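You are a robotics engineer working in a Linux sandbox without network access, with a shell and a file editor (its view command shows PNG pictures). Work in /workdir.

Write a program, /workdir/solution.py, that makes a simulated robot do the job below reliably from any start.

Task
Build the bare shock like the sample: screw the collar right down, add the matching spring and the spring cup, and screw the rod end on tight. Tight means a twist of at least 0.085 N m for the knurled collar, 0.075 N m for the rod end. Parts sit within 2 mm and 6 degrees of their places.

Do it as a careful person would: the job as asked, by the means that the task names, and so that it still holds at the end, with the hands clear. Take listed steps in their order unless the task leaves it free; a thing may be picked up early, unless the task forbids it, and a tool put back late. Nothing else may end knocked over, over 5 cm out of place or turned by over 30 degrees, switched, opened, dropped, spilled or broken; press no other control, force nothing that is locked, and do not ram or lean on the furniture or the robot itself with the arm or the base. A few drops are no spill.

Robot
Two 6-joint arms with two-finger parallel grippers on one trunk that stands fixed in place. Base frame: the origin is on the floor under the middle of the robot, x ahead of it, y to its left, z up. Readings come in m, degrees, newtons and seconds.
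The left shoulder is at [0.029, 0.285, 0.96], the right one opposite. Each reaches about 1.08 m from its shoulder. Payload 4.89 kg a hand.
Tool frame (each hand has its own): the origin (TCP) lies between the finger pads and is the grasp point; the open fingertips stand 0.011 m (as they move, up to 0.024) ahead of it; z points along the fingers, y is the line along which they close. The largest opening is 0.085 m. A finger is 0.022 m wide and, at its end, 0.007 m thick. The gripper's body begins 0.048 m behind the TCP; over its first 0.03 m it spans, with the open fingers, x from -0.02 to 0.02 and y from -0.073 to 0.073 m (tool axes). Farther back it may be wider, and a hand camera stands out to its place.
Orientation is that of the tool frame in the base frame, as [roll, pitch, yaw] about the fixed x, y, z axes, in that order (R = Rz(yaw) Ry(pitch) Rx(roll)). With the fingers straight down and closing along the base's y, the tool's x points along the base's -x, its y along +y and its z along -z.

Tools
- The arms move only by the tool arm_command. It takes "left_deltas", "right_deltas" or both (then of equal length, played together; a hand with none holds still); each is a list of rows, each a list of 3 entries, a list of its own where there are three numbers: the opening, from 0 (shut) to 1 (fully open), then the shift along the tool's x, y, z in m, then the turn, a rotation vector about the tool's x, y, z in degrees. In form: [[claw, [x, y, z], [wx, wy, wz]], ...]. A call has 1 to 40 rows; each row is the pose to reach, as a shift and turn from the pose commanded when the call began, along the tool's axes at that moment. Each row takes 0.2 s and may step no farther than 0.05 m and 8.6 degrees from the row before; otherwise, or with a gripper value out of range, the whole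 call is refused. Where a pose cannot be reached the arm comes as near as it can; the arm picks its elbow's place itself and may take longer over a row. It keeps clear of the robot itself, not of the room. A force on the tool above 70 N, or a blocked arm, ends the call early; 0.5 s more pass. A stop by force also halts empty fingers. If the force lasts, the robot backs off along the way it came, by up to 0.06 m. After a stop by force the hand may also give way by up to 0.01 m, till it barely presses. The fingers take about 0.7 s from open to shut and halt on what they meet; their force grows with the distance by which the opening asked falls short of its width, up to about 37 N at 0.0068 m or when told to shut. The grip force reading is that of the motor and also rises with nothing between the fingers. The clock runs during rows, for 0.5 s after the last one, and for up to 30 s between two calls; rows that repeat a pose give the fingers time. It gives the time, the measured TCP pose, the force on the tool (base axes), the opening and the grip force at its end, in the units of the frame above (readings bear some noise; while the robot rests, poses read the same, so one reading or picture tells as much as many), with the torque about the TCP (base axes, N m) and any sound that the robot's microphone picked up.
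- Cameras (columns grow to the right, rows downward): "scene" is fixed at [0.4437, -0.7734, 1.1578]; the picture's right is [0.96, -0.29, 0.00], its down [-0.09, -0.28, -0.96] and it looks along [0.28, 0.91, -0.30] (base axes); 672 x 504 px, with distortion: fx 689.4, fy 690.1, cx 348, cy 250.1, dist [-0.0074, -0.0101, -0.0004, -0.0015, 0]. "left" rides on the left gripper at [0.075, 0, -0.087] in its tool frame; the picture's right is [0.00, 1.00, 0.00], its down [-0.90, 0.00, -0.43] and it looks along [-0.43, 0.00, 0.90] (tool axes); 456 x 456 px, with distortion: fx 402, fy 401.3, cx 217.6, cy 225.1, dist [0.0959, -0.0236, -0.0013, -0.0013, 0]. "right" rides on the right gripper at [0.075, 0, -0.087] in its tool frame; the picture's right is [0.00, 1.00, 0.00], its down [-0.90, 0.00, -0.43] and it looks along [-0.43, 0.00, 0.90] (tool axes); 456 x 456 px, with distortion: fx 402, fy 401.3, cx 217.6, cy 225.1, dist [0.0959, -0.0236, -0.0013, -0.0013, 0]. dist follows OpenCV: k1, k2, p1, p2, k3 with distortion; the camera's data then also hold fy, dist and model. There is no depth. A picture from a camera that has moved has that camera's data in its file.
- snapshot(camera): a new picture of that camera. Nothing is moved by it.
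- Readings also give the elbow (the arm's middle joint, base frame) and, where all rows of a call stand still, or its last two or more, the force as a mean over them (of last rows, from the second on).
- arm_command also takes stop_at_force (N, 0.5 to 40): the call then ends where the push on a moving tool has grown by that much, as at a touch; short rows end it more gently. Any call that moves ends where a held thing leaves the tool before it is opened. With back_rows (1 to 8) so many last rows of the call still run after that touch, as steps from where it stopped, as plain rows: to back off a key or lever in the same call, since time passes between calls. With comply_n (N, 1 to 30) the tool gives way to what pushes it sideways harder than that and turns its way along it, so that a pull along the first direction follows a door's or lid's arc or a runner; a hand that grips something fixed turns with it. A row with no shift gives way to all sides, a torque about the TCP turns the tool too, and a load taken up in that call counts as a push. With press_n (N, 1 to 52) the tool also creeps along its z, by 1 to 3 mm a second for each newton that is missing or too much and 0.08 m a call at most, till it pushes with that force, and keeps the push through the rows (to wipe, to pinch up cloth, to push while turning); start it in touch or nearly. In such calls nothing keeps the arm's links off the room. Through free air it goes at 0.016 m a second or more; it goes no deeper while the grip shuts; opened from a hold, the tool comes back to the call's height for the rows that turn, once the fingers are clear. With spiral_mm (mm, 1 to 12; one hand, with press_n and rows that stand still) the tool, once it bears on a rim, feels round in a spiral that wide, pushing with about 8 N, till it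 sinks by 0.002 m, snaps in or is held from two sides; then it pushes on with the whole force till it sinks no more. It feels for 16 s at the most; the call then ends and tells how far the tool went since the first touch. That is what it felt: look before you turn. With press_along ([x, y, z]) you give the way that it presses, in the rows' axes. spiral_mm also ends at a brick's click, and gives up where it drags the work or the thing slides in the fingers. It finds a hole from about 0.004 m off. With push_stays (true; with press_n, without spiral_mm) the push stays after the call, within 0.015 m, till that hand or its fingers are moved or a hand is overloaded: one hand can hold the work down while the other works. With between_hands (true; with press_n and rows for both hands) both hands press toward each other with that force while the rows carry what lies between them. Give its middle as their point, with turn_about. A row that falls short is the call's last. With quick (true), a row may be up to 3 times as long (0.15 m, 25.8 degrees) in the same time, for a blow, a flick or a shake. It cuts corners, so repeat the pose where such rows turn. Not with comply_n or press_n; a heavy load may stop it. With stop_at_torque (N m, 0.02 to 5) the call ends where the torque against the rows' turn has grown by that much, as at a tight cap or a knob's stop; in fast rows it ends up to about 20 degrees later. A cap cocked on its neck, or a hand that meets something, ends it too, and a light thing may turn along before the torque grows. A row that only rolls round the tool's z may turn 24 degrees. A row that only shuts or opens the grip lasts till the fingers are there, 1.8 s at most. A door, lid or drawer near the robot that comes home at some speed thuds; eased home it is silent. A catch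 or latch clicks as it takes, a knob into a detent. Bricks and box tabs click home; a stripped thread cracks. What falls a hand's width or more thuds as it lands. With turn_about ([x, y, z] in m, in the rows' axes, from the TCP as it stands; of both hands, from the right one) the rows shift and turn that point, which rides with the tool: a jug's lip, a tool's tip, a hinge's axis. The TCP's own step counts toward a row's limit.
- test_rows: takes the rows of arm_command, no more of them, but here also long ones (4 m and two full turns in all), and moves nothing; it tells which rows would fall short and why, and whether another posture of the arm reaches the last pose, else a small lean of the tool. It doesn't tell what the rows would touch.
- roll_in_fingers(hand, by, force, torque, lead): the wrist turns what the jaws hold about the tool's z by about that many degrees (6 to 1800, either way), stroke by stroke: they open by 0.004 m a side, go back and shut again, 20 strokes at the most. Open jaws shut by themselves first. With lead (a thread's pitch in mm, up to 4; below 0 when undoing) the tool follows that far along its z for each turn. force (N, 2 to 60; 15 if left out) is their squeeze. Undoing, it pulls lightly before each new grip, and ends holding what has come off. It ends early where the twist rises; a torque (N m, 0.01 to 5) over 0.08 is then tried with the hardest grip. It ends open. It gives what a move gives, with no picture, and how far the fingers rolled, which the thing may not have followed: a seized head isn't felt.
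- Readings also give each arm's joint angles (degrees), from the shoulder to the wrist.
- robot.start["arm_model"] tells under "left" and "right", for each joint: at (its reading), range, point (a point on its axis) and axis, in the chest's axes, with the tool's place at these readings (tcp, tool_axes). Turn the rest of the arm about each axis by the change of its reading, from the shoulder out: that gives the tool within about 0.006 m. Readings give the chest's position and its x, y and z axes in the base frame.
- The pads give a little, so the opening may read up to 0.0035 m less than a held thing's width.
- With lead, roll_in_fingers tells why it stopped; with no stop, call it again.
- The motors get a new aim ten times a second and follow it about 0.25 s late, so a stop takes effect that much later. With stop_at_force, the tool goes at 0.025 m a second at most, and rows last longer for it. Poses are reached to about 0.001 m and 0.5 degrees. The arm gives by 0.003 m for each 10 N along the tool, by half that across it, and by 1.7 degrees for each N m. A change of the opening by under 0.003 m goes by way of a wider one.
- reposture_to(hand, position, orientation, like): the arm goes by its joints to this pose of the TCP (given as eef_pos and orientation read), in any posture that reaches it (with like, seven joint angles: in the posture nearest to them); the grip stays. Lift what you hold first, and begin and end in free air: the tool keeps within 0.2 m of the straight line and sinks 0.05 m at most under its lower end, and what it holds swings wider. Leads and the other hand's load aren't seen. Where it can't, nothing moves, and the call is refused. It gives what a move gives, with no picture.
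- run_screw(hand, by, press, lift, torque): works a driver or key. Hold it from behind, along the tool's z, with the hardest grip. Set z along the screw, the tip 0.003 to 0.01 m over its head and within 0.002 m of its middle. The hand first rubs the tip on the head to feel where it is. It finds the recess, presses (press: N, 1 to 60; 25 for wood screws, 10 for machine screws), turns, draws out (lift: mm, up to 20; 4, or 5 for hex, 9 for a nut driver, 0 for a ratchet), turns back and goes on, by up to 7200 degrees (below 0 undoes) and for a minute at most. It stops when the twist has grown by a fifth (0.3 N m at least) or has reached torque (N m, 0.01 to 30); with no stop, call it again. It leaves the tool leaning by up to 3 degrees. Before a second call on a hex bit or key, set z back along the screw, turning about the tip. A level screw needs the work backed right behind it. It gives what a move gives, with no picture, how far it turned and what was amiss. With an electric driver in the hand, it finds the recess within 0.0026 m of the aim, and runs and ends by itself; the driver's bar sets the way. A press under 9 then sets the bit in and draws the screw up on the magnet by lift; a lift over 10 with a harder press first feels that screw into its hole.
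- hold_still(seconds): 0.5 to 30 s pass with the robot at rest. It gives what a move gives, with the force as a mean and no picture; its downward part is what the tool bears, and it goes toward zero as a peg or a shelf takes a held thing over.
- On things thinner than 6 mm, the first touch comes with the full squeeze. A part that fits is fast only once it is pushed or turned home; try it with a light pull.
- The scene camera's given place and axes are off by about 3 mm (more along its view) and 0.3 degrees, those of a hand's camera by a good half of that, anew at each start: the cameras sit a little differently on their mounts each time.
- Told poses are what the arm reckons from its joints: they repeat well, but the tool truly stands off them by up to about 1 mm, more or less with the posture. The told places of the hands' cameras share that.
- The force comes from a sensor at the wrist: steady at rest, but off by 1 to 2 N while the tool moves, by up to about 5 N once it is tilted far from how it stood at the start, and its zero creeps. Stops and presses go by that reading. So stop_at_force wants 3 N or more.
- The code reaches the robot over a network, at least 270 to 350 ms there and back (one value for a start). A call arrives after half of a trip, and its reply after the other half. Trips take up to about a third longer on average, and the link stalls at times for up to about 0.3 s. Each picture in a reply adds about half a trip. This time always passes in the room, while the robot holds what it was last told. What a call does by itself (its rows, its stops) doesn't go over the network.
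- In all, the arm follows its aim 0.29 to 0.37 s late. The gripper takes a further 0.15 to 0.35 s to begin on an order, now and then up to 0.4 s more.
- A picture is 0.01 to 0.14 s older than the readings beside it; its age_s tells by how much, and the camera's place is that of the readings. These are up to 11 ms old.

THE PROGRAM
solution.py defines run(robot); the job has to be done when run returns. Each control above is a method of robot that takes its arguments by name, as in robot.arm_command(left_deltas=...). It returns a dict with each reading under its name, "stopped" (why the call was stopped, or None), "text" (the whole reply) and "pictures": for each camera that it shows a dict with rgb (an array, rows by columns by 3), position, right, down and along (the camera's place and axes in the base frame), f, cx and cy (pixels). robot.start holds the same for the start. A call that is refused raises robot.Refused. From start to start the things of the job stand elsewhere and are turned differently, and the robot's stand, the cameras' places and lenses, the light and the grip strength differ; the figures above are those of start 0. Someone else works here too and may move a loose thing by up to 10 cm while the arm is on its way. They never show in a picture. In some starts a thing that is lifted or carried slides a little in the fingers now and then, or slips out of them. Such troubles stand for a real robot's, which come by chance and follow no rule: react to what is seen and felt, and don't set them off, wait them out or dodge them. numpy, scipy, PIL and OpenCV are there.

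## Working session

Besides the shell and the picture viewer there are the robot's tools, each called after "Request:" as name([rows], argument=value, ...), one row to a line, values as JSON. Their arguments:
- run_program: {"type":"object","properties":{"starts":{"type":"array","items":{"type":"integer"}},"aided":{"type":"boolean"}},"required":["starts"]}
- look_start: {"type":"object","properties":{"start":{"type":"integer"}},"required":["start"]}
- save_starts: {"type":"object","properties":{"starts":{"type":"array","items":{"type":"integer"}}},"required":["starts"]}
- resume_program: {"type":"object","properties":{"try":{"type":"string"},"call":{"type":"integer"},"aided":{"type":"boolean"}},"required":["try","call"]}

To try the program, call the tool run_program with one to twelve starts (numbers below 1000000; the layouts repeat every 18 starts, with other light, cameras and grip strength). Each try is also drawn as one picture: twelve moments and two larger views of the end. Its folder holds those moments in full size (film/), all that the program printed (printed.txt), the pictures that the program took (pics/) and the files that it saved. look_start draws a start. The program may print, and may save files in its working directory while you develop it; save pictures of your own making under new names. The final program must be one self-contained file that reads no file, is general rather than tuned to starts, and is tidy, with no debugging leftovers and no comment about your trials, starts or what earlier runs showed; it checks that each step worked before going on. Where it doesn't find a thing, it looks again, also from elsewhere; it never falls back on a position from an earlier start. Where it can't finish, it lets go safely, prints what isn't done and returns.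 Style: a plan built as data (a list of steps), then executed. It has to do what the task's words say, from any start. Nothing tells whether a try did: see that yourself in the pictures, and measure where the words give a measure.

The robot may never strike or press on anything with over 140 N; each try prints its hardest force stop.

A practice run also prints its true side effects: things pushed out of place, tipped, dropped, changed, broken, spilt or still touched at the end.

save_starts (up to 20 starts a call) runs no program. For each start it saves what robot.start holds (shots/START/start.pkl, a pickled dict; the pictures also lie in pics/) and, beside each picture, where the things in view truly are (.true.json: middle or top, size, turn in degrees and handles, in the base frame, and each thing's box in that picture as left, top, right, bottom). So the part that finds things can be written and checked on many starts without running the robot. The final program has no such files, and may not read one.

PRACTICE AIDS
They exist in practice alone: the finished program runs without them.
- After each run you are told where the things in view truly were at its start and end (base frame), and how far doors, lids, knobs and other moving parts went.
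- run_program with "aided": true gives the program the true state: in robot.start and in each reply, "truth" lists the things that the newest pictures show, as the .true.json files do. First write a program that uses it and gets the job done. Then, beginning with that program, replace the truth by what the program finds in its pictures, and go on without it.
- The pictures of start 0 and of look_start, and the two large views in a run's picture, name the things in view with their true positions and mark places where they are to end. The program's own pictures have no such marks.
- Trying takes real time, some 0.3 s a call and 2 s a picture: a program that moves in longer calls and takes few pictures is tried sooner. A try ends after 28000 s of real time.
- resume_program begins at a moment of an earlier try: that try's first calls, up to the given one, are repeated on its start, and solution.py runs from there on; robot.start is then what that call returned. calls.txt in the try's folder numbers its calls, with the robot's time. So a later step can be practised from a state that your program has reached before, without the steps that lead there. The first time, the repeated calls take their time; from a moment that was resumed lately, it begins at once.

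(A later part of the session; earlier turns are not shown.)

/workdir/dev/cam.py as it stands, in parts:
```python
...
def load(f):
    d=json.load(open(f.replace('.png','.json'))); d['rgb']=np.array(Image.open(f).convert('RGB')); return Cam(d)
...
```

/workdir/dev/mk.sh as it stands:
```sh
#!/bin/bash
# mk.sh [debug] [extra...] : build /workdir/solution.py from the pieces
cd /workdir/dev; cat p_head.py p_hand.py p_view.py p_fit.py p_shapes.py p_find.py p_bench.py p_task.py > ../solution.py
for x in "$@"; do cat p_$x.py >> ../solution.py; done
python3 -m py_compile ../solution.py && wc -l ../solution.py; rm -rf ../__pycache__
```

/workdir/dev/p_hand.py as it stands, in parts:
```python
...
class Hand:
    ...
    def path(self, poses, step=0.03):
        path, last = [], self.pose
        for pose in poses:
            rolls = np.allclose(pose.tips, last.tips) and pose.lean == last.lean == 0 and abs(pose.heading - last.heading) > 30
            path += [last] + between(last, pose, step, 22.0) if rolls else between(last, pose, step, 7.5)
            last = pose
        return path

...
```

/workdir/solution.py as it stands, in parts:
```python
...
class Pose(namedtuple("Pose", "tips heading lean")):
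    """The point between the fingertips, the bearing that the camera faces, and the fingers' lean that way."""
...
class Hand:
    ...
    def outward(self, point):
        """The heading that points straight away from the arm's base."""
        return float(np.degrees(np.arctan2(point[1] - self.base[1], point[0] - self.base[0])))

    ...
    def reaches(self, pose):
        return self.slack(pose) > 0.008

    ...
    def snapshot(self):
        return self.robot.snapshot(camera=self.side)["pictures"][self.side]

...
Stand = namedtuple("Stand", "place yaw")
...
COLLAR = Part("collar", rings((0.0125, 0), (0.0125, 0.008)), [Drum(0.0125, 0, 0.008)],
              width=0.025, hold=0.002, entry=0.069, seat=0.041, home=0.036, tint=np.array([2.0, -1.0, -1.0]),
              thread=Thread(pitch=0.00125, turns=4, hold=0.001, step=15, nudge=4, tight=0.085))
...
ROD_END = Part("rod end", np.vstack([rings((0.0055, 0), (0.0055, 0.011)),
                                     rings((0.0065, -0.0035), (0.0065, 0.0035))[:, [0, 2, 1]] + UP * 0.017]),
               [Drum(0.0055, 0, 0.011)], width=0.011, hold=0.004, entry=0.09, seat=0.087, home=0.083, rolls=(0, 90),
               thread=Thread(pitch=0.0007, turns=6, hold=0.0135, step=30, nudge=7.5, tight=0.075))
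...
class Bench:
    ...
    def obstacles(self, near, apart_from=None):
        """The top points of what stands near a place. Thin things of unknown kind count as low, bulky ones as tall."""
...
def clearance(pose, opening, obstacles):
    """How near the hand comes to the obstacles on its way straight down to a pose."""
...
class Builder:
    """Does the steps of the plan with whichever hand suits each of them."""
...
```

```bash
cd /workdir/dev; cat p_find.py p_shapes.py p_bench.py
```

```text
SHAFT_TIP = 0.09

Stand = namedtuple("Stand", "place yaw")


def fit_stand(view, guess, fitted=(), height_spread=0.0001):
    """The stand near a guess, with the solids fitted so far, and how well the picture bears it out."""
    def frame(values):
        axes = Rotation.from_rotvec([*values[4:], 0]).as_matrix() @ turned(UP, values[3])
        return values[:3] + (UP - axes[:, 2]) * SHAFT_TIP, axes

    solids = [PLATE, LABEL, *SHOCK, *fitted]
    shift = best_shift([view], solids, guess.place, turned(UP, guess.yaw), lattice([0.004, 0.004, 0], [0.0005] * 3))
    values, share = fit_edges([view], solids, frame, [*(guess.place + shift), guess.yaw, 0, 0],
                              [0.003, 0.003, height_spread, 3, 0.002, 0.002], (4, 3, 2, 1.5))
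    return Stand(values[:3], values[3]), share


def find_stands(view, table, height_spread=0.0001):
    """All stands in a picture, each with the tint of its spring, or None if it has none."""
    points, ways = (np.vstack(parts) for parts in zip(PLATE.edges(UP), LABEL.edges(UP)))
    yaws = np.arange(-180, 180, 4)
    shapes = [(points @ turned(UP, yaw).T, ways @ turned(UP, yaw).T) for yaw in yaws]
    found = []
    for _, place, which in level_matches(view, table + PLATE.top, 0.0015, shapes)[:5]:
        guess = Stand(at_height(place, table), yaws[which])
        facing = np.degrees(np.arctan2(*(view.eye - place)[1::-1]))
        coils = np.array([guess.place + level(facing + side) * 0.009 + UP * z
                          for side in range(-60, 61, 20) for z in np.linspace(0.052, 0.072, 9)])
        if view.shows(coils).mean() < 0.5:
            continue
        tint = np.median(view.sample(view.tint, view.project(coils[view.shows(coils)])), axis=0)
        sprung = np.linalg.norm(tint) > 0.3
        stand, share = fit_stand(view, guess, solids_of(PARTS) if sprung else (), height_spread)
        if share > 0.66 and all(np.linalg.norm(stand.place - other.place) > 0.06 for other, _ in found):
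            found.append((stand, tint if sprung else None))
    return found


def rings(*sizes):
    """Points on level circles, each given by its radius and height."""
    return np.array([level(bearing) * radius + UP * z for radius, z in sizes for bearing in range(0, 360, 10)])


Sighting = namedtuple("Sighting", "place rest yaw misfit")
Thread = namedtuple("Thread", "pitch turns hold step nudge tight")


@dataclass(eq=False)
class Part:
    """A part of the shock. Its own frame has its foot at the origin and its axis along z."""
    name: str
    hull: np.ndarray        # points on its outside
    solids: list            # what gives it edges in a picture
    width: float            # between the fingers
    hold: float             # the fingertips' height over its foot as it is carried
    entry: float            # its foot's height over the table where it meets the shock,
    seat: float             # where a push leaves it,
    home: float             # and where it belongs
    grip: float = 0.0       # the opening that is asked for to hold it
    ragged: float = 0.0006  # how far its outline in a picture may stray from its hull
    rolls: tuple = ()       # the turns about its axis with which it may lie on its side
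    tint: object = None     # None for black and for bare metal
    thread: Thread = None

    @property
    def height(self):
        return self.hull[:, 2].max()

    def resting(self, rest, roll=0):
        """Its hull as it rests on a table with its middle over the origin; lying, its top end points along x."""
        axes = {"upright": np.eye(3), "lying": np.roll(np.eye(3), 1, axis=1), "upturned": np.diag([1, -1, -1])}[rest]
        points = (self.hull - UP * self.height / 2) @ turned(UP, roll) @ axes
        return points - UP * points[:, 2].min()

    def symmetry(self, rest):
        """The turn about the vertical after which it looks the same; zero if it does so after any."""
        return 180 * ((rest == "lying") + (self is ROD_END))

    def turn_between(self, before, now):
        return wrap(now.yaw - before.yaw, self.symmetry(now.rest)) if self.symmetry(now.rest) else 0.0

    def unmoved(self, before, now):
        """Whether two sightings agree."""
        return (before is not None and now.rest == before.rest and np.linalg.norm(now.place - before.place) < 0.004
                and abs(self.turn_between(before, now)) < 15)

    def hull_at(self, sighting):
        return sighting.place + self.resting(sighting.rest) @ turned(UP, sighting.yaw).T

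    def opening(self, sighting, heading):
        """How far fingers with this heading open to go round it."""
        return np.ptp(self.hull_at(sighting) @ level(heading + 90)) + 0.011

    def solids_at(self, height):
        return [solid._replace(bottom=solid.bottom + height, top=solid.top + height) for solid in self.solids]


COLLAR = Part("collar", rings((0.0125, 0), (0.0125, 0.008)), [Drum(0.0125, 0, 0.008)],
              width=0.025, hold=0.002, entry=0.069, seat=0.041, home=0.036, tint=np.array([2.0, -1.0, -1.0]),
              thread=Thread(pitch=0.00125, turns=4, hold=0.001, step=15, nudge=4, tight=0.085))
SPRING = Part("spring", rings((0.01, 0), (0.01, 0.032)), [Drum(0.01, 0, 0.032)],
              width=0.02, hold=0.014, entry=0.069, seat=0.044, home=0.044, grip=0.013, ragged=0.0012, rolls=(0,))
CUP = Part("spring cup", rings((0.008, 0), (0.0115, 0.003), (0.0115, 0.0105)),
           [Drum(0.0111, 0.003, 0.0105), Drum(0.0021, 0.0104, 0.0105)],
           width=0.023, hold=0.004, entry=0.09, seat=0.073, home=0.073)
ROD_END = Part("rod end", np.vstack([rings((0.0055, 0), (0.0055, 0.011)),
                                     rings((0.0065, -0.0035), (0.0065, 0.0035))[:, [0, 2, 1]] + UP * 0.017]),
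               [Drum(0.0055, 0, 0.011)], width=0.011, hold=0.004, entry=0.09, seat=0.087, home=0.083, rolls=(0, 90),
               thread=Thread(pitch=0.0007, turns=6, hold=0.0135, step=30, nudge=7.5, tight=0.075))
UPTURNED_CUP = [Drum(0.0113, 0, 0.0063), Drum(0.0066, 0.0063, 0.0105), Drum(0.0033, 0.0104, 0.0105)]
PARTS = [COLLAR, SPRING, CUP, ROD_END]


def solids_of(parts):
    return [solid for part in parts for solid in part.solids_at(part.home)]


def find_by_outline(view, part, floor):
    """Where a picture shows a coloured or black part; floor(place) is the height of what lies under it."""
    mask = cv2.morphologyEx((view.coloured(part.tint) & view.clear).astype(np.uint8), cv2.MORPH_CLOSE, np.ones((3, 3)))
    hidden = ndimage.binary_dilation(~view.clear)
    size = np.linalg.norm(np.ptp(part.hull, axis=0))
    for contour in cv2.findContours(mask, cv2.RETR_LIST, cv2.CHAIN_APPROX_NONE)[0]:
        outline = contour[:, 0]
        if cv2.contourArea(contour, True) > -60 or hidden[outline[:, 1], outline[:, 0]].any():
            continue
        place = view.on_plane(outline.mean(axis=0), floor(view.eye) + part.height / 2)
        if 0.3 * size < np.max(extents(outline) + extents(-outline)) / view.scale(place) < 1.2 * size:
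            for rest, roll in [("upright", 0)] + [("lying", roll) for roll in part.rolls]:
                hull = part.resting(rest, roll)
                foot, yaw, misfit = fit_outline(view, outline, hull, floor(place), range(0, 360, 10) if part.symmetry(rest) else [0])
                if mask[view.filled(foot + hull @ turned(UP, yaw).T)].mean() > 0.45:
                    yield Sighting(foot, rest, yaw, misfit / part.ragged)


def find_cup(view, table, floor):
    """Where a picture shows a round, uncoloured face of the cup's size with a dark hole, which is wider underneath."""
    shape = tuple(np.vstack(parts) for parts in zip(*(solid.edges(UP) for solid in CUP.solids)))
    disc = np.array([point for point in lattice([0.005, 0.005, 0], [0.0004] * 3) if np.linalg.norm(point) < 0.005])
    for z in (table, table + PLATE.top):
        for _, top, _ in level_matches(view, z + CUP.height, 0.0007, [shape])[:8]:
            tones, tints = (view.sample(image, view.project(top + disc)) for image in (view.tone, view.tint))
            darkest, face = np.percentile(tones, [3, 70])
            if floor(top) != z or np.linalg.norm(tints, axis=1).mean() > 0.15 or darkest > 0.75 * face or face < 0.45:
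                continue
            hole = disc[tones < (darkest + face) / 2]
            radius = np.sqrt(len(hole) / len(disc)) * 0.005
            rest, solids = ("upright", CUP.solids) if radius < 0.0026 else ("upturned", UPTURNED_CUP)
            values, share = fit_edges([view], solids, lambda values: (at_height(values, z), np.eye(3)),
                                      (top + hole.mean(axis=0))[:2], [0.003, 0.003], (3, 2, 1.5))
            is_round = np.sqrt(2 * hole.var(axis=0).sum()) < 1.2 * radius
            if is_round and view.shows(at_height(values, z) + CUP.hull).mean() > 0.9:
                yield Sighting(at_height(values, z), rest, 0.0, (1 - share) / 0.55)


def sits_at(view, part, foot):
    """Whether a side view shows a part's colour down to this foot; of the cup, whether it hides the spring's top."""
    if part is CUP:
        return view.coloured(SPRING.tint)[view.filled(foot + rings((0.009, 0.0055), (0.009, 0.0105)))].mean() < 0.025
    facing = np.degrees(np.arctan2(*(view.eye - foot)[1::-1]))
    heights, needed = (np.linspace(0.001, 0.01, 10), 0.5) if part is SPRING else (np.linspace(0.001, 0.003, 5), 0.8)
    band = np.array([foot + level(facing + side) * part.width / 2 + UP * z for side in range(-30, 31, 10) for z in heights])
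    colour = view.tone < 0.35 if part is ROD_END else view.coloured(part.tint)
    return view.sample(colour, view.project(band)).mean() > needed

# ---------------------------------------------------------------- the things of the job

def open_pads():
    """The edges of both finger pads that a hand's camera sees when the gripper is wide open, in the tool frame."""
    lines = np.array([[(11, 6.6, -6), (11, 6.6, -34)], [(11, 1.5, -6), (11, 1.5, -34)],
                      [(-11, 0, -7), (-11, 0, -35)], [(-6, 0, 0), (6, 0, 0)], [(11, 1.5, -3.5), (11, 5.5, -3.5)],
                      [(11, 2, -37.4), (11, 5.5, -37.4)]]) / 1000 + [0, 0.0427, 0.011]
    return Wire(np.vstack([lines, lines * [1, -1, 1]]))


def calibrate(mount, pictures):
    """Correct a camera's mount by where its pictures show the wide open fingers; also returns how well they fit."""
    views, (eye, axes) = [View(picture, mount) for picture in pictures], mount

    def frame(values):
        turn = Rotation.from_rotvec(values[3:]).as_matrix()
        return eye + values[:3] - turn @ eye, turn

    shift = best_shift(views, [open_pads()], np.zeros(3), np.eye(3), lattice([0.005, 0.005, 0.01], [0.0004, 0.0003, 0.0008]))
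    values, share = fit_edges(views, [open_pads()], frame, [*shift, 0, 0, 0], [0.003] * 6, (2, 1.5, 1.5))
    place, turn = frame(values)
    return ((eye - place) @ turn, axes @ turn), share


PLATE = Slab(-0.0313, 0.0313, 0.0446, 0.0, 0.0178)
LABEL = Slab(-0.0292, -0.0151, 0.0351, 0.0, 0.018)
SHOCK = [Slab(-0.0115, 0.0115, 0.0159, 0.0178, 0.0265), Drum(0.0115, 0.0273, 0.0346), Drum(0.0074, 0.0346, 0.0644),
         Drum(0.005, 0.0685, 0.0688), Drum(0.002, 0.0688, 0.0885)]

# ---------------------------------------------------------------- what is known of the bench

USUAL_TABLE = 0.74      # where the search for the table's height begins
CELL = 0.004


def block(xs, ys, zs, step):
    """Points that fill a box, given its limits along x, y and z."""
    lines = [np.linspace(low, high, int(np.ceil(abs(high - low) / step)) + 1) for low, high in (xs, ys, zs)]
    return np.stack(np.meshgrid(*lines), axis=-1).reshape(-1, 3)


def gripper_points(opening):
    """Points on the gripper and its camera, in the tool's axes from the fingertips."""
    half = opening / 2
    side = np.vstack([block((-PAD, PAD), (half, half + 0.0075), (0, -0.008), 0.008),
                      block((-PAD, PAD), (half + 0.007, half + 0.014), (-0.01, -0.03), 0.011),
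                      block((-0.018, 0.018), (half, half + 0.03), (-0.04, -0.04), 0.012),
                      block((-0.02, 0.02), (half + 0.02, 0.07), (-0.055, -0.1), 0.023)])
    return np.vstack([side, side * [1, -1, 1], rings((0.04, -0.1), (0.045, -0.15), (0.05, -0.2))[::3],
                      block((-0.06, 0.1), (-0.025, 0.025), (-0.1, -0.125), 0.027)])


class Bench:
    """The table's height, both stands, the loose parts, and a map of where the table is bare."""

    def __init__(self):
        self.table = USUAL_TABLE
        self.stand = self.sample = None
        self.loose, self.first_places, self.fitted = {}, {}, []
        self.cells = np.stack(np.meshgrid(np.arange(0.4, 1.2, CELL), np.arange(-0.5, 0.5, CELL), [0.0]), axis=-1)[:, :, 0]
        self.covered, self.bare = np.zeros((2, *self.cells.shape[:2]), bool)

    def stands(self):
        return [stand for stand in (self.stand, self.sample) if stand is not None]

    def floor(self, place):
        """The height of what a thing at this place rests on."""
        over = any(PLATE.depth(at_height((place - stand.place) @ turned(UP, stand.yaw), 0.01)) > 0 for stand in self.stands())
        return self.table + PLATE.top * over

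    def on_stand(self, stand, points):
        return at_height(stand.place, self.table) + points @ turned(UP, stand.yaw).T

    def shock_hull(self, stand):
        done = stand is self.sample or ROD_END in self.fitted
        return self.on_stand(stand, rings((0.021, PLATE.top), (0.021, 0.027), (0.014, 0.084), (0.008, 0.09 + 0.018 * done)))

    def note_stands(self, view):
        for stand, tint in find_stands(view, self.table, 0.005 if self.stand is None else 0.0001):
            if tint is not None and self.sample is None:
                self.sample, SPRING.tint = stand, tint
            elif tint is None and self.stand is None or self.sample and np.linalg.norm(stand.place - self.sample.place) > 0.06:
                self.stand, self.table = stand, stand.place[2]

    def note_parts(self, view):
        """Take in where a picture shows loose parts and bare table; returns the parts that it shows."""
        for stand in self.stands():
            view.clear &= ~view.filled(self.shock_hull(stand))
        shown = []
        for part in PARTS:
            if part in self.fitted or part is SPRING and part.tint is None:
                continue
            sightings = find_cup(view, self.table, self.floor) if part is CUP else find_by_outline(view, part, self.floor)
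            known = self.loose.get(part)
            best = min((sighting._replace(misfit=sighting.misfit * (0.6 if part.unmoved(known, sighting) else 1))
                        for sighting in sightings), key=lambda sighting: sighting.misfit, default=None)
            if known and view.shows(part.hull_at(known)).all():
                del self.loose[part]
            if best and best.misfit < 1 and (part not in self.loose or best.misfit < known.misfit + 0.25):
                self.loose[part] = best
                self.first_places.setdefault(part, best.place)
                shown.append(part)
        cells = self.cells + UP * self.table
        for part, sighting in self.loose.items():
            behind = ndimage.binary_dilation(view.filled(part.hull_at(sighting)), iterations=6)
            self.covered &= view.sample(behind, view.project(cells)) == 0
            view.clear &= ~behind
        for stand in self.stands():
            view.clear &= ~view.filled(self.on_stand(stand, block((-0.034, 0.034), (-0.047, 0.047), (0, 0.02), 1)))
        tones = view.sample(view.tone * (np.linalg.norm(view.tint, axis=2) < 0.17), view.project(cells))
        seen = view.shows(cells) & (np.linalg.norm(cells - view.eye, axis=2) < 0.4)
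        self.covered |= seen & (tones < 0.4)
        self.bare |= seen & (tones > 0.65)
        return shown

    def spots(self):
        """Places that are surely on the table: where the parts first stood, and halfway between those."""
        pairs = combinations_with_replacement(self.first_places.values(), 2)
        return [at_height((one + other) / 2, self.table) for one, other in pairs]

    def obstacles(self, near, apart_from=None):
        """The top points of what stands near a place. Thin things of unknown kind count as low, bulky ones as tall."""
        covered = self.covered & ~self.bare
        bulky = ndimage.binary_opening(covered, np.ones((10, 10)))
        rim = covered & ~ndimage.binary_erosion(bulky)
        points = [(self.cells + UP * (self.table + np.where(bulky, 0.11, 0.035))[..., None])[rim]]
        points += [part.hull_at(sighting) for part, sighting in self.loose.items() if part is not apart_from]
        for stand in self.stands():
            points.append(self.on_stand(stand, block((-0.032, 0.032), (-0.045, 0.045), (PLATE.top,) * 2, CELL)))
            if stand is not apart_from:
                points.append(self.shock_hull(stand))
        points = np.vstack(points)
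        return points[np.linalg.norm((points - near)[:, :2], axis=1) < 0.25]


def clearance(pose, opening, obstacles):
    """How near the hand comes to the obstacles on its way straight down to a pose."""
    points = pose.tips + gripper_points(opening) @ pose.axes.T
    points = points[points[:, 2] < obstacles[:, 2].max(initial=0) + 0.02]
    gaps = (points[:, None] - obstacles).astype(np.float32)
    gaps[..., 2] = np.maximum(gaps[..., 2], 0)
    return float(np.sqrt(np.sum(gaps ** 2, axis=2).min(initial=0.02 ** 2)))
```

```bash
cd /workdir; ls runs | tail -20; cat runs/021_*/printed.txt; cat dev/turn.py dev/rep.py dev/tr.sh
```

```text
017_start73
017_start77
017_start89
018_start74
018_start75
018_start79
018_start81
018_start82
018_start83
018_start85
018_start86
018_start87
018_start88
019_start74
019_start86
020_start74
020_start86
021_start74
021_start79
021_start86
[11] stack
[99] The collar is down and tight: 0.180 N m after 4.0 turns.
[160] engaged ([157.0, -46.0, -90.0], 0.839) {'name': 'rod end', 'centre': [0.876, 0.069, 0.839], 'size': [0.013, 0.011, 0.024], 'yaw': 157.0, 'tilt': 0, 'foot_top_z': [0.827, 0.851]}
[240] w0.0067 -55/0.01 -53/0.02  F22 z 0.835 s 0.0
[275] w0.0073 -41/0.01 -29/-0.02 -17/0.03 -5/0.01 7/0.03 19/0.01 31/0.01 43/0.02 55/0.03 67/0.01 79/0.04 91/0.01 103/0.02 115/0.02 127/0.01  F20 z 0.835 s 0.0
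[310] w0.0073 139/0.04 151/0.05 163/0.04 175/0.05 187/0.06 199/0.06 211/0.05 222/0.11 234/0.09 246/0.11 258/0.12 270/0.11 282/0.10 293/0.13 306/0.16  F18 z 0.834 s 0.0
[345] w0.0073 316/0.19 328/0.16 340/0.22 352/0.22 363/0.33 370/0.36 370/0.27 370/0.29 370/0.20 370/0.11 370/0.05 369/-0.03 370/0.21 370/0.26 370/0.14  F7 z 0.834 s -1.0
[369] w0.0120 369/0.21 369/0.15 369/0.10 369/-0.01 369/-0.01 729/0.28 729/0.16 729/0.15  F8 z 0.834 s -2.0
[401] reverse 729/-0.03 729/-0.05 728/-0.02 728/-0.04 728/-0.04 727/-0.02 727/-0.02 727/-0.02 727/-0.06 365/-0.12 364/-0.09 363/-0.08 362/-0.04 362/0.04 362/-0.02 361/-0.06 
[405] The shock is built.
[11] up
[72] The collar is down and tight: 0.000 N m after 3.5 turns.
[139] engaged ([-149.0, -172.0, -90.0], 0.839) {'name': 'rod end', 'centre': [0.826, 0.02, 0.839], 'size': [0.013, 0.011, 0.024], 'yaw': -149.0, 'tilt': 0, 'foot_top_z': [0.827, 0.851]}
[217] w0.0068 -467/-0.00 -455/0.03 -443/-0.00 -431/0.02 -419/-0.02 -407/-0.00 -397/0.04  F21 z 0.836 s 0.0
[252] w0.0068 -385/-0.00 -373/-0.01 -361/0.03 -349/0.03 -337/-0.00 -325/0.02 -313/0.01 -301/0.02 -289/0.02 -277/0.03 -265/0.05 -253/0.02 -241/0.03 -229/0.02 -217/0.04  F20 z 0.835 s 0.0
[287] w0.0072 -205/0.02 -193/0.02 -181/0.02 -169/0.02 -157/-0.00 -145/-0.01 -133/0.01 -121/0.02 -109/0.02 -97/0.04 -85/0.05 -73/0.03 -61/0.02 -49/0.02 -37/0.01  F16 z 0.835 s 0.0
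[314] w0.0072 -25/0.07 -13/0.05 -1/0.03 11/0.07 23/0.09 35/0.08 46/0.14 59/0.09 70/0.08 82/0.13 86/0.51  F19 z 0.835 s 0.0
[346] reverse 86/0.34 86/0.40 86/0.40 86/0.13 85/-0.03 84/-0.08 82/-0.06 80/-0.09 68/-0.10 56/-0.09 44/-0.06 32/-0.04 20/-0.02 8/-0.03 -4/-0.01 -16/-0.02 
[350] The shock is built.
[11] bare
[36] engaged ([116.0, -125.0, -90.0], 0.839) {'name': 'rod end', 'centre': [0.826, -0.03, 0.839], 'size': [0.013, 0.011, 0.024], 'yaw': 116.0, 'tilt': 0, 'foot_top_z': [0.827, 0.851]}
[123] w0.0067 -16/0.03 -13/0.05 -10/0.02 -7/0.04 -4/0.05 -1/0.02 0/0.32  F24 z 0.835 s 0.0
[143] reverse 0/-0.04 -2/-0.05 -4/-0.05 -5/-0.04 -7/-0.09 -9/-0.02 -12/-0.04 -14/-0.01 -26/0.00 -37/-0.02 
[147] The shock is built.
"""turn.py PREFIX...: true turn of collar / rod end between being put on and the last look, with the last twists"""
import sys,glob,re,pickle,numpy as np
for pre in sys.argv[1:]:
  for d in sorted(glob.glob('/workdir/runs/%s*'%pre)):
    try: L=pickle.load(open(d+'/log.pkl','rb')); T=open(d+'/trace.txt').read().split('\n')
    except Exception: continue
    o=d.split('/')[-1]
    for nm,key in (('knurled collar','collar'),('rod end','rod end')):
        P=[p for p in L if nm in p['truth'] and 'shock stand' in p['truth'] and not p['hold'] and np.hypot(*(np.array(p['truth'][nm]['centre'])-p['truth']['shock stand']['centre'])[:2])<.004]
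        if len(P)<2: continue
        rel=lambda p:p['truth'][nm]['yaw']-p['truth']['shock stand']['yaw']
        o+='  %s z %.3f->%.3f turn %.0f stand %.0f'%(key,P[0]['truth'][nm]['centre'][2],P[-1]['truth'][nm]['centre'][2],(rel(P[0])-rel(P[-1])+90)%360-90,P[-1]['truth']['shock stand']['yaw']+90)
    print(o)
"""rep.py RUNPREFIX [-v]: one compact block per run"""
import sys,glob,re,pickle,numpy as np
N={'collar':'knurled collar','spring':'blue coil spring','spring cup':'spring cup','rod end':'rod end'}
for d in sorted(glob.glob('/workdir/runs/%s*'%sys.argv[1]),key=lambda d:(d.split('_start')[0],int(d.split('start')[-1]))):
    try: T=open(d+'/trace.txt').read().split('\n'); L=pickle.load(open(d+'/log.pkl','rb'))
    except Exception as e: print(d,e); continue
    s=int(d.split('start')[-1]); print('==',d.split('/')[-1],'layout',s%18,[l[3:110] for l in T if l.startswith('##')])
    seq=[];cur=None
    for l in T:
        m=re.match(r'(\d+) t(\d+) (\w) (\S+) tips (\S+) (\S+) (\S+) hd (\S+) ln (\S+) w (\S+) F \[(.*?)\] tw (\S+)(.*)',l)
        if 'SOUND' in l: print('   ',l[:40],l[l.index('SOUND'):][:100])
        if not m: continue
        if 'turn_part' in m[4]:
            if cur is None: cur=[]; seq.append(cur)
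            cur.append((float(m[12]),float(m[11].split(',')[2]),float(m[9]),m[3],float(m[10])))
        elif 'shock_shows' in m[4] or 'inspect' in m[4]: cur=None
        if 'spiral' in m[13]: print('    spiral at call',m[1],m[7])
    for c in seq:
        a=np.array([x[0] for x in c]); print('    screw %s ln%.0f n=%d free %.3f+-%.3f max %.2f Fz %.1f last'%(c[-1][3],c[-1][2],len(c),a[:-8].mean(),a[:-8].std(),a[:-8].max(),np.mean([x[1] for x in c[-3:]])),np.round(a[-8:],2).tolist(),'w',c[-1][4])
    o=[];hand=[]
    for p in L:
        t=p['truth']
        if re.search('inspect|shock_shows',p['tag']) and 'shock stand' in t: o.append('%.0f'%(t['shock stand']['yaw']+90))
        if p['hold'] and N[p['hold'][0]] in t:
            tcp,A,w=p['hand']; tips=tcp+.024*A[:,2]; q=t[N[p['hold'][0]]]
            hand.append((p['hold'][0],p['n'],(np.array(q['centre'])-tips)@A*1000,q['tilt'],tuple(p['hold'][1])))
    if o: print('    stand yaw',o)
    for key in dict.fromkeys((h[0],h[4]) for h in hand):
        H=[h for h in hand if (h[0],h[4])==key]; D=np.array([h[2] for h in H])
        if np.ptp(D,axis=0).max()>1.9 or np.ptp([h[3] for h in H])>2 or '-v' in sys.argv: print('    in hand',key[0],' '.join('%d:%s t%d'%(h[1],np.round(h[2]).astype(int).tolist(),h[3]) for h in H).replace(', ',','))
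#!/bin/bash
# tr.sh RUN from to [name] : compact trace; PIC lines show only the truth of name
awk -v a=$2 -v b=$3 '/^#/{if(on)print;next}{on=($1>=a&&$1<=b)} on' /workdir/runs/${1/_/_start}/trace.txt | python3 -c "
import sys,re
last=''
for l in sys.stdin:
    if 'PIC' in l:
        m=re.search(r'${4:-XXX}=(\[.*?\]\S*)',l)
        if m and m[1]!=last: print('   ',l.split()[0],m[1].replace(' ','')); last=m[1]
    else: print(re.sub(r' t\d+ | tips| tw \S+|\{.*?\}|; the commanded.*|\(\w+ hand\)|0\.(?=\d{4})',' ',l.rstrip()).replace(', ',',').replace('  ',' ')[:150])"
```

```bash
cd /workdir/dev; cat > /tmp/q.py <<'E'
import pickle,sys,numpy as np
for r in sys.argv[1:]:
    L=pickle.load(open('/workdir/runs/%s/log.pkl'%r,'rb')); print(r); last=None
    for p in L:
        t=p['truth']
        if 'rod end' in t and 'shock stand' in t and np.hypot(*(np.array(t['rod end']['centre'])-t['shock stand']['centre'])[:2])<.004 and not p['hold']:
            o=' '.join('%s %s/%.0f'%(k[:6],str(t[k]['centre'][2])[2:],t[k]['yaw']) for k in ('rod end','spring cup','blue coil spring','knurled collar','shock stand') if k in t)
            if o!=last: print(p['n'],o)
            last=o
E
python3 /tmp/q.py 021_start74 021_start79 | awk 'NR%2==1 || /start/'; tail -5 /workdir/runs/021_start74/calls.txt; ls /workdir/runs/021_start74
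```

```text
021_start74
238 rod en 835/-148 spring 818/-46 blue c 8/36 knurle 78/-125 shock  785/-90
247 rod en 835/-162 spring 818/-47 blue c 8/36 knurle 78/-125 shock  785/-90
251 rod en 835/174 spring 818/-47 blue c 8/36 knurle 78/-125 shock  785/-90
255 rod en 835/150 spring 818/-48 blue c 8/35 knurle 78/-125 shock  785/-90
259 rod en 835/126 spring 818/-49 blue c 8/35 knurle 78/-125 shock  785/-90
263 rod en 835/102 spring 818/-50 blue c 8/35 knurle 78/-125 shock  785/-90
267 rod en 835/78 spring 818/-51 blue c 8/34 knurle 78/-125 shock  785/-90
271 rod en 835/54 spring 818/-52 blue c 8/34 knurle 78/-125 shock  785/-90
275 rod en 835/30 spring 818/-53 blue c 8/33 knurle 78/-125 shock  785/-90
284 rod en 835/6 spring 818/-55 blue c 8/32 knurle 78/-125 shock  785/-90
288 rod en 835/-18 spring 817/-57 blue c 8/31 knurle 78/-125 shock  785/-90
292 rod en 835/-42 spring 817/-58 blue c 8/30 knurle 78/-125 shock  785/-90
296 rod en 834/-65 spring 817/-60 blue c 8/29 knurle 78/-125 shock  785/-90
300 rod en 834/-89 spring 817/-62 blue c 8/28 knurle 78/-125 shock  785/-90
304 rod en 834/-113 spring 817/-65 blue c 8/27 knurle 78/-125 shock  785/-90
308 rod en 834/-136 spring 817/-67 blue c 8/26 knurle 78/-125 shock  785/-90
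317 rod en 834/-160 spring 817/-70 blue c 8/23 knurle 78/-126 shock  785/-91
321 rod en 834/176 spring 817/-73 blue c 8/22 knurle 78/-126 shock  785/-91
325 rod en 834/153 spring 817/-77 blue c 8/20 knurle 78/-126 shock  785/-91
329 rod en 834/146 spring 817/-77 blue c 8/20 knurle 78/-126 shock  785/-91
337 rod en 834/146 spring 817/-78 blue c 799/19 knurle 78/-126 shock  785/-91
341 rod en 834/146 spring 817/-78 blue c 8/19 knurle 78/-126 shock  785/-91
357 rod en 834/146 spring 817/-78 blue c 8/19 knurle 78/-127 shock  785/-92
361 rod en 834/146 spring 817/-78 blue c 8/19 knurle 78/-127 shock  785/-92
381 rod en 834/148 spring 817/-77 blue c 8/19 knurle 78/-127 shock  785/-92
391 rod en 834/151 spring 817/-75 blue c 8/20 knurle 78/-127 shock  785/-92
395 rod en 834/153 spring 817/-74 blue c 8/21 knurle 78/-127 shock  785/-92
021_start79
205 rod en 836/-42 spring 819/-172 blue c 801/-84 knurle 781/37 shock  785/-90
209 rod en 836/-66 spring 819/-172 blue c 801/-84 knurle 781/37 shock  785/-90
213 rod en 836/-90 spring 819/-172 blue c 801/-84 knurle 781/37 shock  785/-90
217 rod en 836/-112 spring 819/-172 blue c 801/-84 knurle 781/37 shock  785/-90
226 rod en 836/-136 spring 819/-172 blue c 801/-84 knurle 781/37 shock  785/-90
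230 rod en 836/-160 spring 818/-174 blue c 801/-86 knurle 781/36 shock  785/-90
234 rod en 836/176 spring 818/172 blue c 801/-101 knurle 781/21 shock  785/-90
238 rod en 835/152 spring 818/158 blue c 801/-114 knurle 781/8 shock  785/-90
242 rod en 835/128 spring 818/143 blue c 801/-129 knurle 781/-6 shock  785/-90
246 rod en 835/104 spring 818/129 blue c 8/-143 knurle 781/-20 shock  785/-90
250 rod en 835/80 spring 818/115 blue c 8/-157 knurle 78/-34 shock  785/-90
259 rod en 835/56 spring 818/101 blue c 8/-171 knurle 78/-48 shock  785/-90
263 rod en 835/32 spring 818/86 blue c 8/175 knurle 78/-62 shock  785/-90
267 rod en 835/8 spring 818/72 blue c 8/161 knurle 78/-76 shock  785/-90
271 rod en 835/-16 spring 818/58 blue c 8/147 knurle 78/-90 shock  785/-90
275 rod en 835/-40 spring 818/44 blue c 8/133 knurle 78/-104 shock  785/-90
279 rod en 835/-64 spring 818/31 blue c 8/120 knurle 78/-116 shock  785/-90
283 rod en 835/-88 spring 818/29 blue c 8/118 knurle 78/-118 shock  785/-90
287 rod en 835/-112 spring 818/26 blue c 8/116 knurle 78/-120 shock  785/-90
296 rod en 835/-136 spring 818/23 blue c 8/113 knurle 78/-123 shock  785/-90
300 rod en 835/-160 spring 818/20 blue c 8/110 knurle 78/-125 shock  785/-90
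304 rod en 835/176 spring 818/16 blue c 8/106 knurle 78/-129 shock  785/-90
308 rod en 835/152 spring 818/13 blue c 8/103 knurle 78/-132 shock  785/-90
312 rod en 835/129 spring 818/8 blue c 8/99 knurle 78/-135 shock  785/-90
318 rod en 835/125 spring 818/8 blue c 8/98 knurle 78/-136 shock  785/-90
326 rod en 835/127 spring 818/8 blue c 8/99 knurle 78/-136 shock  785/-90
330 rod en 835/131 spring 818/8 blue c 8/99 knurle 78/-136 shock  785/-90
334 rod en 835/155 spring 818/9 blue c 8/99 knurle 78/-136 shock  785/-90
338 rod en 835/179 spring 818/9 blue c 8/99 knurle 78/-136 shock  785/-90
342 rod en 835/-157 spring 818/10 blue c 8/100 knurle 78/-136 shock  785/-90
346 rod en 835/-133 spring 818/10 blue c 8/100 knurle 78/-136 shock  785/-90
401 680.1 s snapshot
402 681.7 s arm_command
403 683.3 s arm_command
404 684.9 s arm_command
405 689.7 s arm_command
calls.txt
film
film.png
log.pkl
pics
printed.txt
solution.py
trace.txt
```

```bash
cd /workdir/dev; python3 /tmp/q.py 020_start74 | awk 'NR%2==1' | head -24; cat ../runs/020_start74/printed.txt | cut -c1-420; python3 turn.py 018; python3 - <<'E'
import pickle
d=pickle.load(open('/workdir/shots/0/start.pkl','rb')) if __import__('os').path.exists('/workdir/shots/0/start.pkl') else None
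print(list(d.keys()) if d else __import__('os').listdir('/workdir/shots'))
E
```

```text
020_start74
225 rod en 835/-149 spring 818/-49 blue c 8/20 knurle 78/-125 shock  785/-90
234 rod en 835/-170 spring 818/-49 blue c 8/20 knurle 78/-125 shock  785/-90
238 rod en 835/170 spring 818/-49 blue c 8/20 knurle 78/-125 shock  785/-90
242 rod en 835/150 spring 818/-50 blue c 8/20 knurle 78/-125 shock  785/-90
246 rod en 835/130 spring 818/-50 blue c 8/19 knurle 78/-125 shock  785/-90
250 rod en 835/111 spring 818/-51 blue c 8/19 knurle 78/-125 shock  785/-90
254 rod en 835/91 spring 818/-51 blue c 8/19 knurle 78/-125 shock  785/-90
258 rod en 835/72 spring 818/-52 blue c 8/19 knurle 78/-125 shock  785/-90
262 rod en 835/52 spring 818/-52 blue c 8/18 knurle 78/-125 shock  785/-90
266 rod en 835/33 spring 818/-53 blue c 8/18 knurle 78/-125 shock  785/-90
270 rod en 835/14 spring 818/-54 blue c 8/18 knurle 78/-125 shock  785/-90
274 rod en 835/-3 spring 818/-54 blue c 8/17 knurle 78/-125 shock  785/-90
278 rod en 835/-7 spring 818/-55 blue c 8/17 knurle 78/-125 shock  785/-90
291 rod en 835/26 spring 818/-18 blue c 8/53 knurle 78/-89 shock  785/-54
[103] The collar is down and tight: 0.158 N m after 4.0 turns.
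[174] engaged ([158.0, -49.0, -90.0], 0.839)
[225] w0.0067 -54:-53/0.02(c-49 s0)  F6 0.835
[284] w0.0132 -44:-42/0.02(c-49 s0) -34:-32/0.00(c-49 s0) -24:-22/0.01(c-49 s0) -14:-12/0.03(c-49 s0) -4:-2/0.05(c-50 s0) 6:8/0.01(c-50 s0) 16:18/0.03(c-50 s0) 26:28/0.01(c-50 s0) 36:37/0.04(c-51 s0) 46:47/0.05(c-51 s0) 56:57/0.05(c-51 s0) 66:67/0.04(c-51 s0) 76:77/0.10(c-52 s0) 86:86/0.08(c-52 s0) 96:96/0.13(c-52 s0) 106:106/0.11(c-52 s0) 116:115/0.11(c-53 s0) 126:125/0.11(c-53 s0) 136:134/0.13(c-53 s0) 146:144/0.13
[291] w0.0127 226:168/0.16(c-18 s36)  F9 0.835
[295] The shock is built.
018_start74  collar z 0.785->0.780 turn 0 stand -2  rod end z 0.839->0.835 turn 148 stand -2
018_start75  collar z 0.785->0.780 turn 0 stand 0  rod end z 0.839->0.835 turn 126 stand 0
018_start79  collar z 0.785->0.780 turn 0 stand -2  rod end z 0.839->0.835 turn 136 stand -2
018_start81  collar z 0.785->0.780 turn -1 stand -5  rod end z 0.839->0.835 turn 124 stand -5
018_start82  collar z 0.785->0.780 turn 0 stand -3  rod end z 0.839->0.835 turn 129 stand -3
018_start83  collar z 0.785->0.780 turn -5 stand 0  rod end z 0.839->0.835 turn 92 stand 0
018_start85  collar z 0.785->0.780 turn -2 stand 0  rod end z 0.839->0.835 turn 93 stand 0
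018_start86  collar z 0.785->0.780 turn 0 stand -2  rod end z 0.839->0.835 turn 133 stand -2
018_start87  collar z 0.785->0.780 turn 1 stand 0  rod end z 0.839->0.835 turn 140 stand 0
018_start88  collar z 0.785->0.780 turn 0 stand 0  rod end z 0.839->0.835 turn 131 stand 0
['stopped', 'text', 'time', 'left_eef_pos', 'left_orientation', 'left_ft_force', 'left_ft_torque', 'left_grip_width', 'left_grip_force', 'left_joint angles', 'left_elbow', 'right_eef_pos', 'right_orientation', 'right_ft_force', 'right_ft_torque', 'right_grip_width', 'right_grip_force', 'right_joint angles', 'right_elbow', 'chest position', 'chest axes', 'pictures', 'arm_model']
```

```bash
cd /workdir/dev; ./mk.sh; cat > /tmp/r.py <<'E'
import sys,pickle,types,numpy as np
sys.path.insert(0,'/workdir'); sys.dont_write_bytecode=True
from solution import *
import glob
for s in (0,6,2,1):
    f='/workdir/shots/%d/start.pkl'%s
    R=types.SimpleNamespace(start=pickle.load(open(f,'rb')))
    b=Builder(R); print(s,[np.round(h.base,3) for h in b.hands])
    for xy in {0:[(.826,-.03),(.826,.02),(.826,.07)],6:[(.926,-.03)],2:[(.876,.07),(.876,.02)],1:[(.876,-.03)]}[s]:
        b.bench.stand=Stand(np.array([*xy,.74]),-90); b.bench.sample=Stand(np.array([xy[0],xy[1]+.135,.74]),-90)
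        for part in (COLLAR,ROD_END):
            tips=np.array([*xy,.74+part.seat+part.thread.hold]); gap=part.width+.01
            obs=b.bench.obstacles(tips,b.bench.stand); obs=obs[obs[:,2]>.77]
            for h in b.hands:
                o=h.outward(tips); out=[]
                for lean in (0,8,12,16,20,24,28):
                    if not h.reaches(Pose(tips,o,lean)): continue
                    r=[5*len(list(takewhile(lambda p:h.reaches(p) and clearance(p,gap,obs)>.004,(Pose(tips,o+w*s_,lean) for s_ in range(5,180,5))))) for w in (1,-1)]
                    out.append('%d:%d+%d'%(lean,*r))
                print('  ',xy,part.name,h.side,' '.join(out))
E
python3 /tmp/r.py; grep -h "screw " <(python3 rep.py 018) | cut -c1-150
```

```text
1244 ../solution.py
0 [array([0.06, 0.42, 0.96]), array([ 0.06, -0.42,  0.96])]
   (0.826, -0.03) collar left 0:170+155 8:130+125 12:115+110 16:105+45 20:100+40 24:100+40 28:95+40
   (0.826, -0.03) collar right 0:155+170 8:155+170 12:155+155 16:130+100 20:120+100 24:110+105 28:105+95
   (0.826, -0.03) rod end left 0:170+155 8:115+110 12:105+105 16:100+100 20:95+95 24:95+95 28:95+90
   (0.826, -0.03) rod end right 0:155+170 8:155+170 12:135+140 16:120+125 20:115+115 24:105+110 28:105+105
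   (0.826, 0.02) collar left 0:170+155 8:170+155 12:145+145 16:125+45 20:115+45 24:110+45 28:105+40
   (0.826, 0.02) collar right 0:155+170 8:140+140 12:115+120 16:110+105 20:105+100 24:100+100 28:95+100
   (0.826, 0.02) rod end left 0:170+155 8:170+155 12:130+130 16:120+115 20:110+110 24:105+105 28:105+100
   (0.826, 0.02) rod end right 0:155+170 8:120+120 12:110+110 16:100+105 20:100+100 24:95+95 28:95+95
   (0.826, 0.07) collar left 0:170+155 8:170+155 12:170+150 16:155+50 20:135+45 24:125+45 28:120+45
   (0.826, 0.07) collar right 0:155+170 8:95+95 12:90+90 16:90+90 20:90+90 24:85+90 28:85+85
   (0.826, 0.07) rod end left 0:170+155 8:170+155 12:170+150 16:140+140 20:125+125 24:120+115 28:115+110
   (0.826, 0.07) rod end right 8:80+80 12:80+85 16:85+85 20:85+85 24:85+85 28:85+85
6 [array([0.06, 0.42, 0.96]), array([ 0.06, -0.42,  0.96])]
   (0.926, -0.03) collar left 16:30+30 20:45+45 24:50+45 28:55+40
   (0.926, -0.03) collar right 8:15+15 12:45+45 16:60+55 20:65+65 24:65+65 28:70+70
   (0.926, -0.03) rod end left 16:20+20 20:40+40 24:45+50 28:50+55
   (0.926, -0.03) rod end right 12:35+35 16:50+50 20:60+60 24:65+65 28:65+65
2 [array([0.06, 0.42, 0.96]), array([ 0.06, -0.42,  0.96])]
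   (0.876, 0.07) collar left 0:170+155 8:130+130 12:115+110 16:105+50 20:100+50 24:100+55 28:95+45
   (0.876, 0.07) collar right 8:0+0 12:45+45 16:55+55 20:60+60 24:65+65 28:70+65
   (0.876, 0.07) rod end left 0:170+155 8:115+115 12:105+105 16:100+100 20:95+95 24:95+95 28:95+90
   (0.876, 0.07) rod end right 12:35+35 16:50+50 20:55+55 24:60+60 28:65+65
   (0.876, 0.02) collar left 0:170+155 8:95+95 12:90+90 16:90+45 20:90+45 24:90+45 28:85+45
   (0.876, 0.02) collar right 8:65+65 12:75+75 16:75+75 20:75+80 24:80+80 28:80+80
   (0.876, 0.02) rod end left 8:85+80 12:85+85 16:85+85 20:85+85 24:85+85 28:85+85
   (0.876, 0.02) rod end right 8:55+55 12:65+65 16:70+70 20:75+75 24:75+75 28:75+75
1 [array([0.06, 0.42, 0.96]), array([ 0.06, -0.42,  0.96])]
   (0.876, -0.03) collar left 8:60+60 12:70+70 16:70+45 20:75+45 24:75+50 28:75+40
   (0.876, -0.03) collar right 0:155+170 8:100+100 12:95+95 16:95+95 20:90+90 24:90+90 28:90+90
   (0.876, -0.03) rod end left 8:45+45 12:60+60 16:65+65 20:70+70 24:75+70 28:75+75
   (0.876, -0.03) rod end right 0:155+170 8:90+90 12:85+90 16:85+90 20:85+85 24:85+85 28:85+85
    screw l ln0 n=27 free 0.024+-0.014 max 0.05 Fz 5.8 last [0.01, 0.02, 0.04, 0.08, 0.16, 0.1, 0.1, 0.26] w 0.0248
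    screw l ln0 n=28 free 0.010+-0.016 max 0.05 Fz 3.6 last [0.11, 0.11, 0.08, 0.11, 0.11, 0.12, 0.13, 0.14] w 0.0132
    screw r ln0 n=28 free 0.021+-0.008 max 0.03 Fz 7.4 last [0.02, 0.06, 0.08, 0.08, 0.13, 0.14, 0.14, 0.25] w 0.0248
    screw r ln0 n=29 free 0.021+-0.023 max 0.08 Fz 3.9 last [0.08, 0.1, 0.11, 0.11, 0.13, 0.12, 0.13, 0.13] w 0.0133
    screw r ln0 n=25 free 0.035+-0.007 max 0.05 Fz 5.4 last [0.03, 0.02, 0.04, 0.03, 0.06, 0.13, 0.18, 0.17] w 0.0249
    screw l ln0 n=27 free 0.002+-0.014 max 0.03 Fz 4.4 last [0.05, 0.08, 0.09, 0.08, 0.09, 0.1, 0.14, 0.16] w 0.0131
    screw l ln0 n=26 free 0.011+-0.013 max 0.03 Fz 2.7 last [0.0, -0.01, 0.01, 0.02, 0.11, 0.13, 0.16, 0.2] w 0.0248
    screw r ln8 n=45 free 0.021+-0.024 max 0.08 Fz 3.5 last [0.08, 0.1, 0.08, 0.08, 0.12, 0.1, 0.16, 0.08] w 0.0132
    screw l ln-0 n=28 free 0.019+-0.018 max 0.05 Fz 4.7 last [0.01, 0.03, 0.07, 0.12, 0.08, 0.13, 0.14, 0.2] w 0.0248
    screw l ln8 n=45 free 0.016+-0.027 max 0.09 Fz 4.4 last [0.08, 0.08, 0.11, 0.09, 0.11, 0.1, 0.11, 0.13] w 0.0137
    screw r ln0 n=27 free 0.028+-0.010 max 0.05 Fz 4.0 last [0.05, 0.03, 0.03, 0.12, 0.1, 0.12, 0.15, 0.17] w 0.0248
    screw r ln0 n=25 free 0.028+-0.015 max 0.06 Fz 5.2 last [0.08, 0.09, 0.11, 0.09, 0.11, 0.13, 0.13, 0.15] w 0.0136
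    screw r ln0 n=28 free 0.038+-0.008 max 0.05 Fz 5.3 last [0.03, 0.06, 0.08, 0.05, 0.12, 0.09, 0.19, 0.18] w 0.0248
    screw r ln-0 n=31 free 0.041+-0.021 max 0.08 Fz 3.5 last [0.07, 0.08, 0.09, 0.08, 0.09, 0.11, 0.11, 0.14] w 0.0132
    screw r ln-0 n=26 free -0.011+-0.010 max 0.01 Fz 4.7 last [-0.01, -0.0, -0.01, 0.02, 0.11, 0.15, 0.08, 0.24] w 0.0249
    screw r ln0 n=27 free -0.002+-0.023 max 0.06 Fz 5.6 last [0.04, 0.05, 0.09, 0.1, 0.08, 0.12, 0.1, 0.19] w 0.0072
    screw l ln-0 n=25 free 0.022+-0.012 max 0.04 Fz 5.9 last [0.01, 0.03, 0.02, 0.03, 0.04, 0.16, 0.14, 0.14] w 0.0247
    screw l ln0 n=33 free 0.028+-0.031 max 0.11 Fz 4.3 last [0.1, 0.09, 0.12, 0.09, 0.1, 0.12, 0.14, 0.15] w 0.0133
    screw l ln-0 n=28 free 0.013+-0.008 max 0.03 Fz 6.7 last [0.01, 0.02, 0.11, 0.1, 0.11, 0.12, 0.17, 0.18] w 0.0248
    screw l ln8 n=45 free 0.023+-0.021 max 0.08 Fz 5.4 last [0.08, 0.08, 0.12, 0.13, 0.11, 0.12, 0.11, 0.13] w 0.0133
```

```bash
cd /workdir/dev; ./tr.sh 021_74 222 250 | cut -c1-130; sed -n 226,246p ../runs/021_start74/calls.txt | tr '\n' ';'
```

```text
222 l go<probe  8758 0693 8371 hd -150.7 ln -0.0 w 0127 F [-1.3,1.5,4.0] 
223 l go<probe  8758 0693 8371 hd -150.7 ln 0.1 w 0127 F [0.4,0.5,0.1] 
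224 l grip<probe  8758 0693 8371 hd -150.7 ln 0.1 w 0205 F [-0.6,0.9,0.2] 
225 l move<probe  8760 0691 8369 hd 29.3 ln 0.1 w 0205 F [-0.8,0.6,0.4] 
226 l grip<probe  8759 0694 8369 hd 29.3 ln 0.1 w 0127 F [-0.5,0.6,0.3] 
227 l grip<probe  8759 0694 8369 hd 29.3 ln -0.2 w 0205 F [-0.2,1.0,0.0] 
228 l move<probe  8758 0695 8369 hd -60.7 ln -0.2 w 0205 F [-0.7,0.7,0.1] 
229 l grip<probe  8758 0695 8370 hd -60.6 ln -0.2 w 0067 F [-1.0,0.5,0.0] 
230 l go<probe  8758 0694 8369 hd -60.7 ln -0.0 w 0067 F [-5.6,1.8,21.5] 
231 l go<probe  8760 0694 8366 hd -150.6 ln -0.2 w 0073 F [-4.9,1.7,22.1] 
232 l go<probe  8759 0693 8366 hd -150.6 ln -0.1 w 0073 F [-0.9,1.2,0.4] 
233 l grip<probe  8759 0693 8366 hd -150.6 ln -0.1 w 0208 F [-0.4,0.3,0.1] 
234 l move<probe  8761 0691 8373 hd 29.3 ln -0.0 w 0208 F [-0.3,0.3,-0.1] 
235 l grip<probe  8760 0694 8370 hd 29.2 ln -0.1 w 0067 F [-1.1,0.5,0.4] 
236 l go<probe  8761 0694 8369 hd 29.2 ln 0.2 w 0067 F [-4.2,1.9,22.7] 
237 l go<probe  8755 0696 8364 hd -148.9 ln -0.1 w 0073 F [-4.2,3.1,21.7] 
239 l go<probe  8755 0696 8363 hd -150.5 ln -0.2 w 0073 F [-5.4,2.2,22.2] 
## w 0067 -55/0.01 -53/0.02 F22 z 0.835 s 0.0
241 l go<probe  8755 0696 8364 hd -150.5 ln -0.0 w 0073 F [-0.8,1.0,0.0] 
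242 l grip<probe  8755 0696 8364 hd -151.0 ln -0.0 w 0208 F [-0.7,0.6,0.1] 
243 l move<probe  8756 0695 8366 hd 29.4 ln 0.1 w 0208 F [-0.5,0.2,0.4] 
244 l grip<probe  8755 0697 8367 hd 29.3 ln 0.1 w 0073 F [-1.5,1.6,0.0] 
245 l go<probe  8755 0697 8366 hd 29.3 ln 0.2 w 0073 F [-6.2,2.3,23.1] 
246 l go<probe  8755 0697 8366 hd 17.3 ln 0.0 w 0073 F [-5.6,2.7,21.7] 
248 l go<probe  8756 0698 8364 hd 5.3 ln 0.3 w 0073 F [-5.0,2.9,22.0] 
250 l go<probe  8756 0698 8363 hd -6.6 ln 0.2 w 0073 F [-5.8,2.4,22.3] 
226 457.6 s arm_command;227 459.4 s arm_command;228 461.8 s arm_command;229 463.7 s arm_command;230 465.1 s arm_command;231 467.6 s arm_command;232 469.0 s arm_command;233 470.6 s arm_command;234 473.9 s arm_command;235 475.7 s arm_command;236 477.1 s arm_command;237 480.4 s arm_command;238 480.7 s snapshot;239 482.3 s arm_command;240 482.6 s snapshot;241 484.2 s arm_command;242 485.9 s arm_command;243 489.1 s arm_command;244 491.0 s arm_command;245 492.4 s arm_command;246 494.1 s arm_command;
```

```bash
cd /workdir/dev; cp ../solution.py /tmp/clean_prev.py; cat > x2.py <<'E'
import numpy as np
from scipy.spatial.transform import Rotation
P = __P__
def run(robot):
    st = dict(r=robot.start, g=.0208 / .085)
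    def cmd(g=None, dz=0, turn=0):
        if g is not None: st['g'] = g
        n = max(1, int(np.ceil(abs(turn) / 22)))
        rows = [[st['g'], [0, 0, dz], [0, 0, turn * (i + 1) / n]] for i in range(n)]
        if g is None: rows += rows[-1:]
        st['r'] = robot.arm_command(left_deltas=rows)
        if st['r']['stopped']: print('stopped', st['r']['stopped'])
        for w in ('crack', 'click', 'thud', 'ound'):
            if w in st['r']['text']: print('TEXT', st['r']['text'][-300:])
    def tw(): return -st['r']['left_ft_torque'][2] * -1
    def truth():
        T = {t['name']: t for t in robot.snapshot(camera='left')['truth']}
        return T['rod end']['yaw'], T['shock stand']['yaw'], T['rod end']['centre'][2], T['spring cup']['yaw']
    ang = -53; print(list(robot.start.keys()))
    for stroke in range(4):
        z0 = tw(); cmd(g=0); cmd(dz=P); out = 'P %.4f w %.4f ' % (P, st['r']['left_grip_width']); done = False; went = 0
        while went < 180 and not done:
            a = 45 if ang < -50 else 9
            cmd(turn=a); went += a; ang += a
            r, s, z, c = truth(); true = 247 - (r - s); true = ang + (true - ang + 180) % 360 - 180
            out += '%.0f/%.2f ' % (true, tw() - z0)
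            done = ang - true > 25 or tw() - z0 > .3
        print(out, 'F', st['r']['left_ft_force'], 'z', z, 's', s + 90, 'c', c)
        if done: break
        cmd(dz=-P); cmd(g=.0208 / .085); cmd(turn=-180)
    print(st['r']['text'])
E
sed 's/__P__/0.0035/' x2.py > ../solution.py
```

```text
(no output)
```

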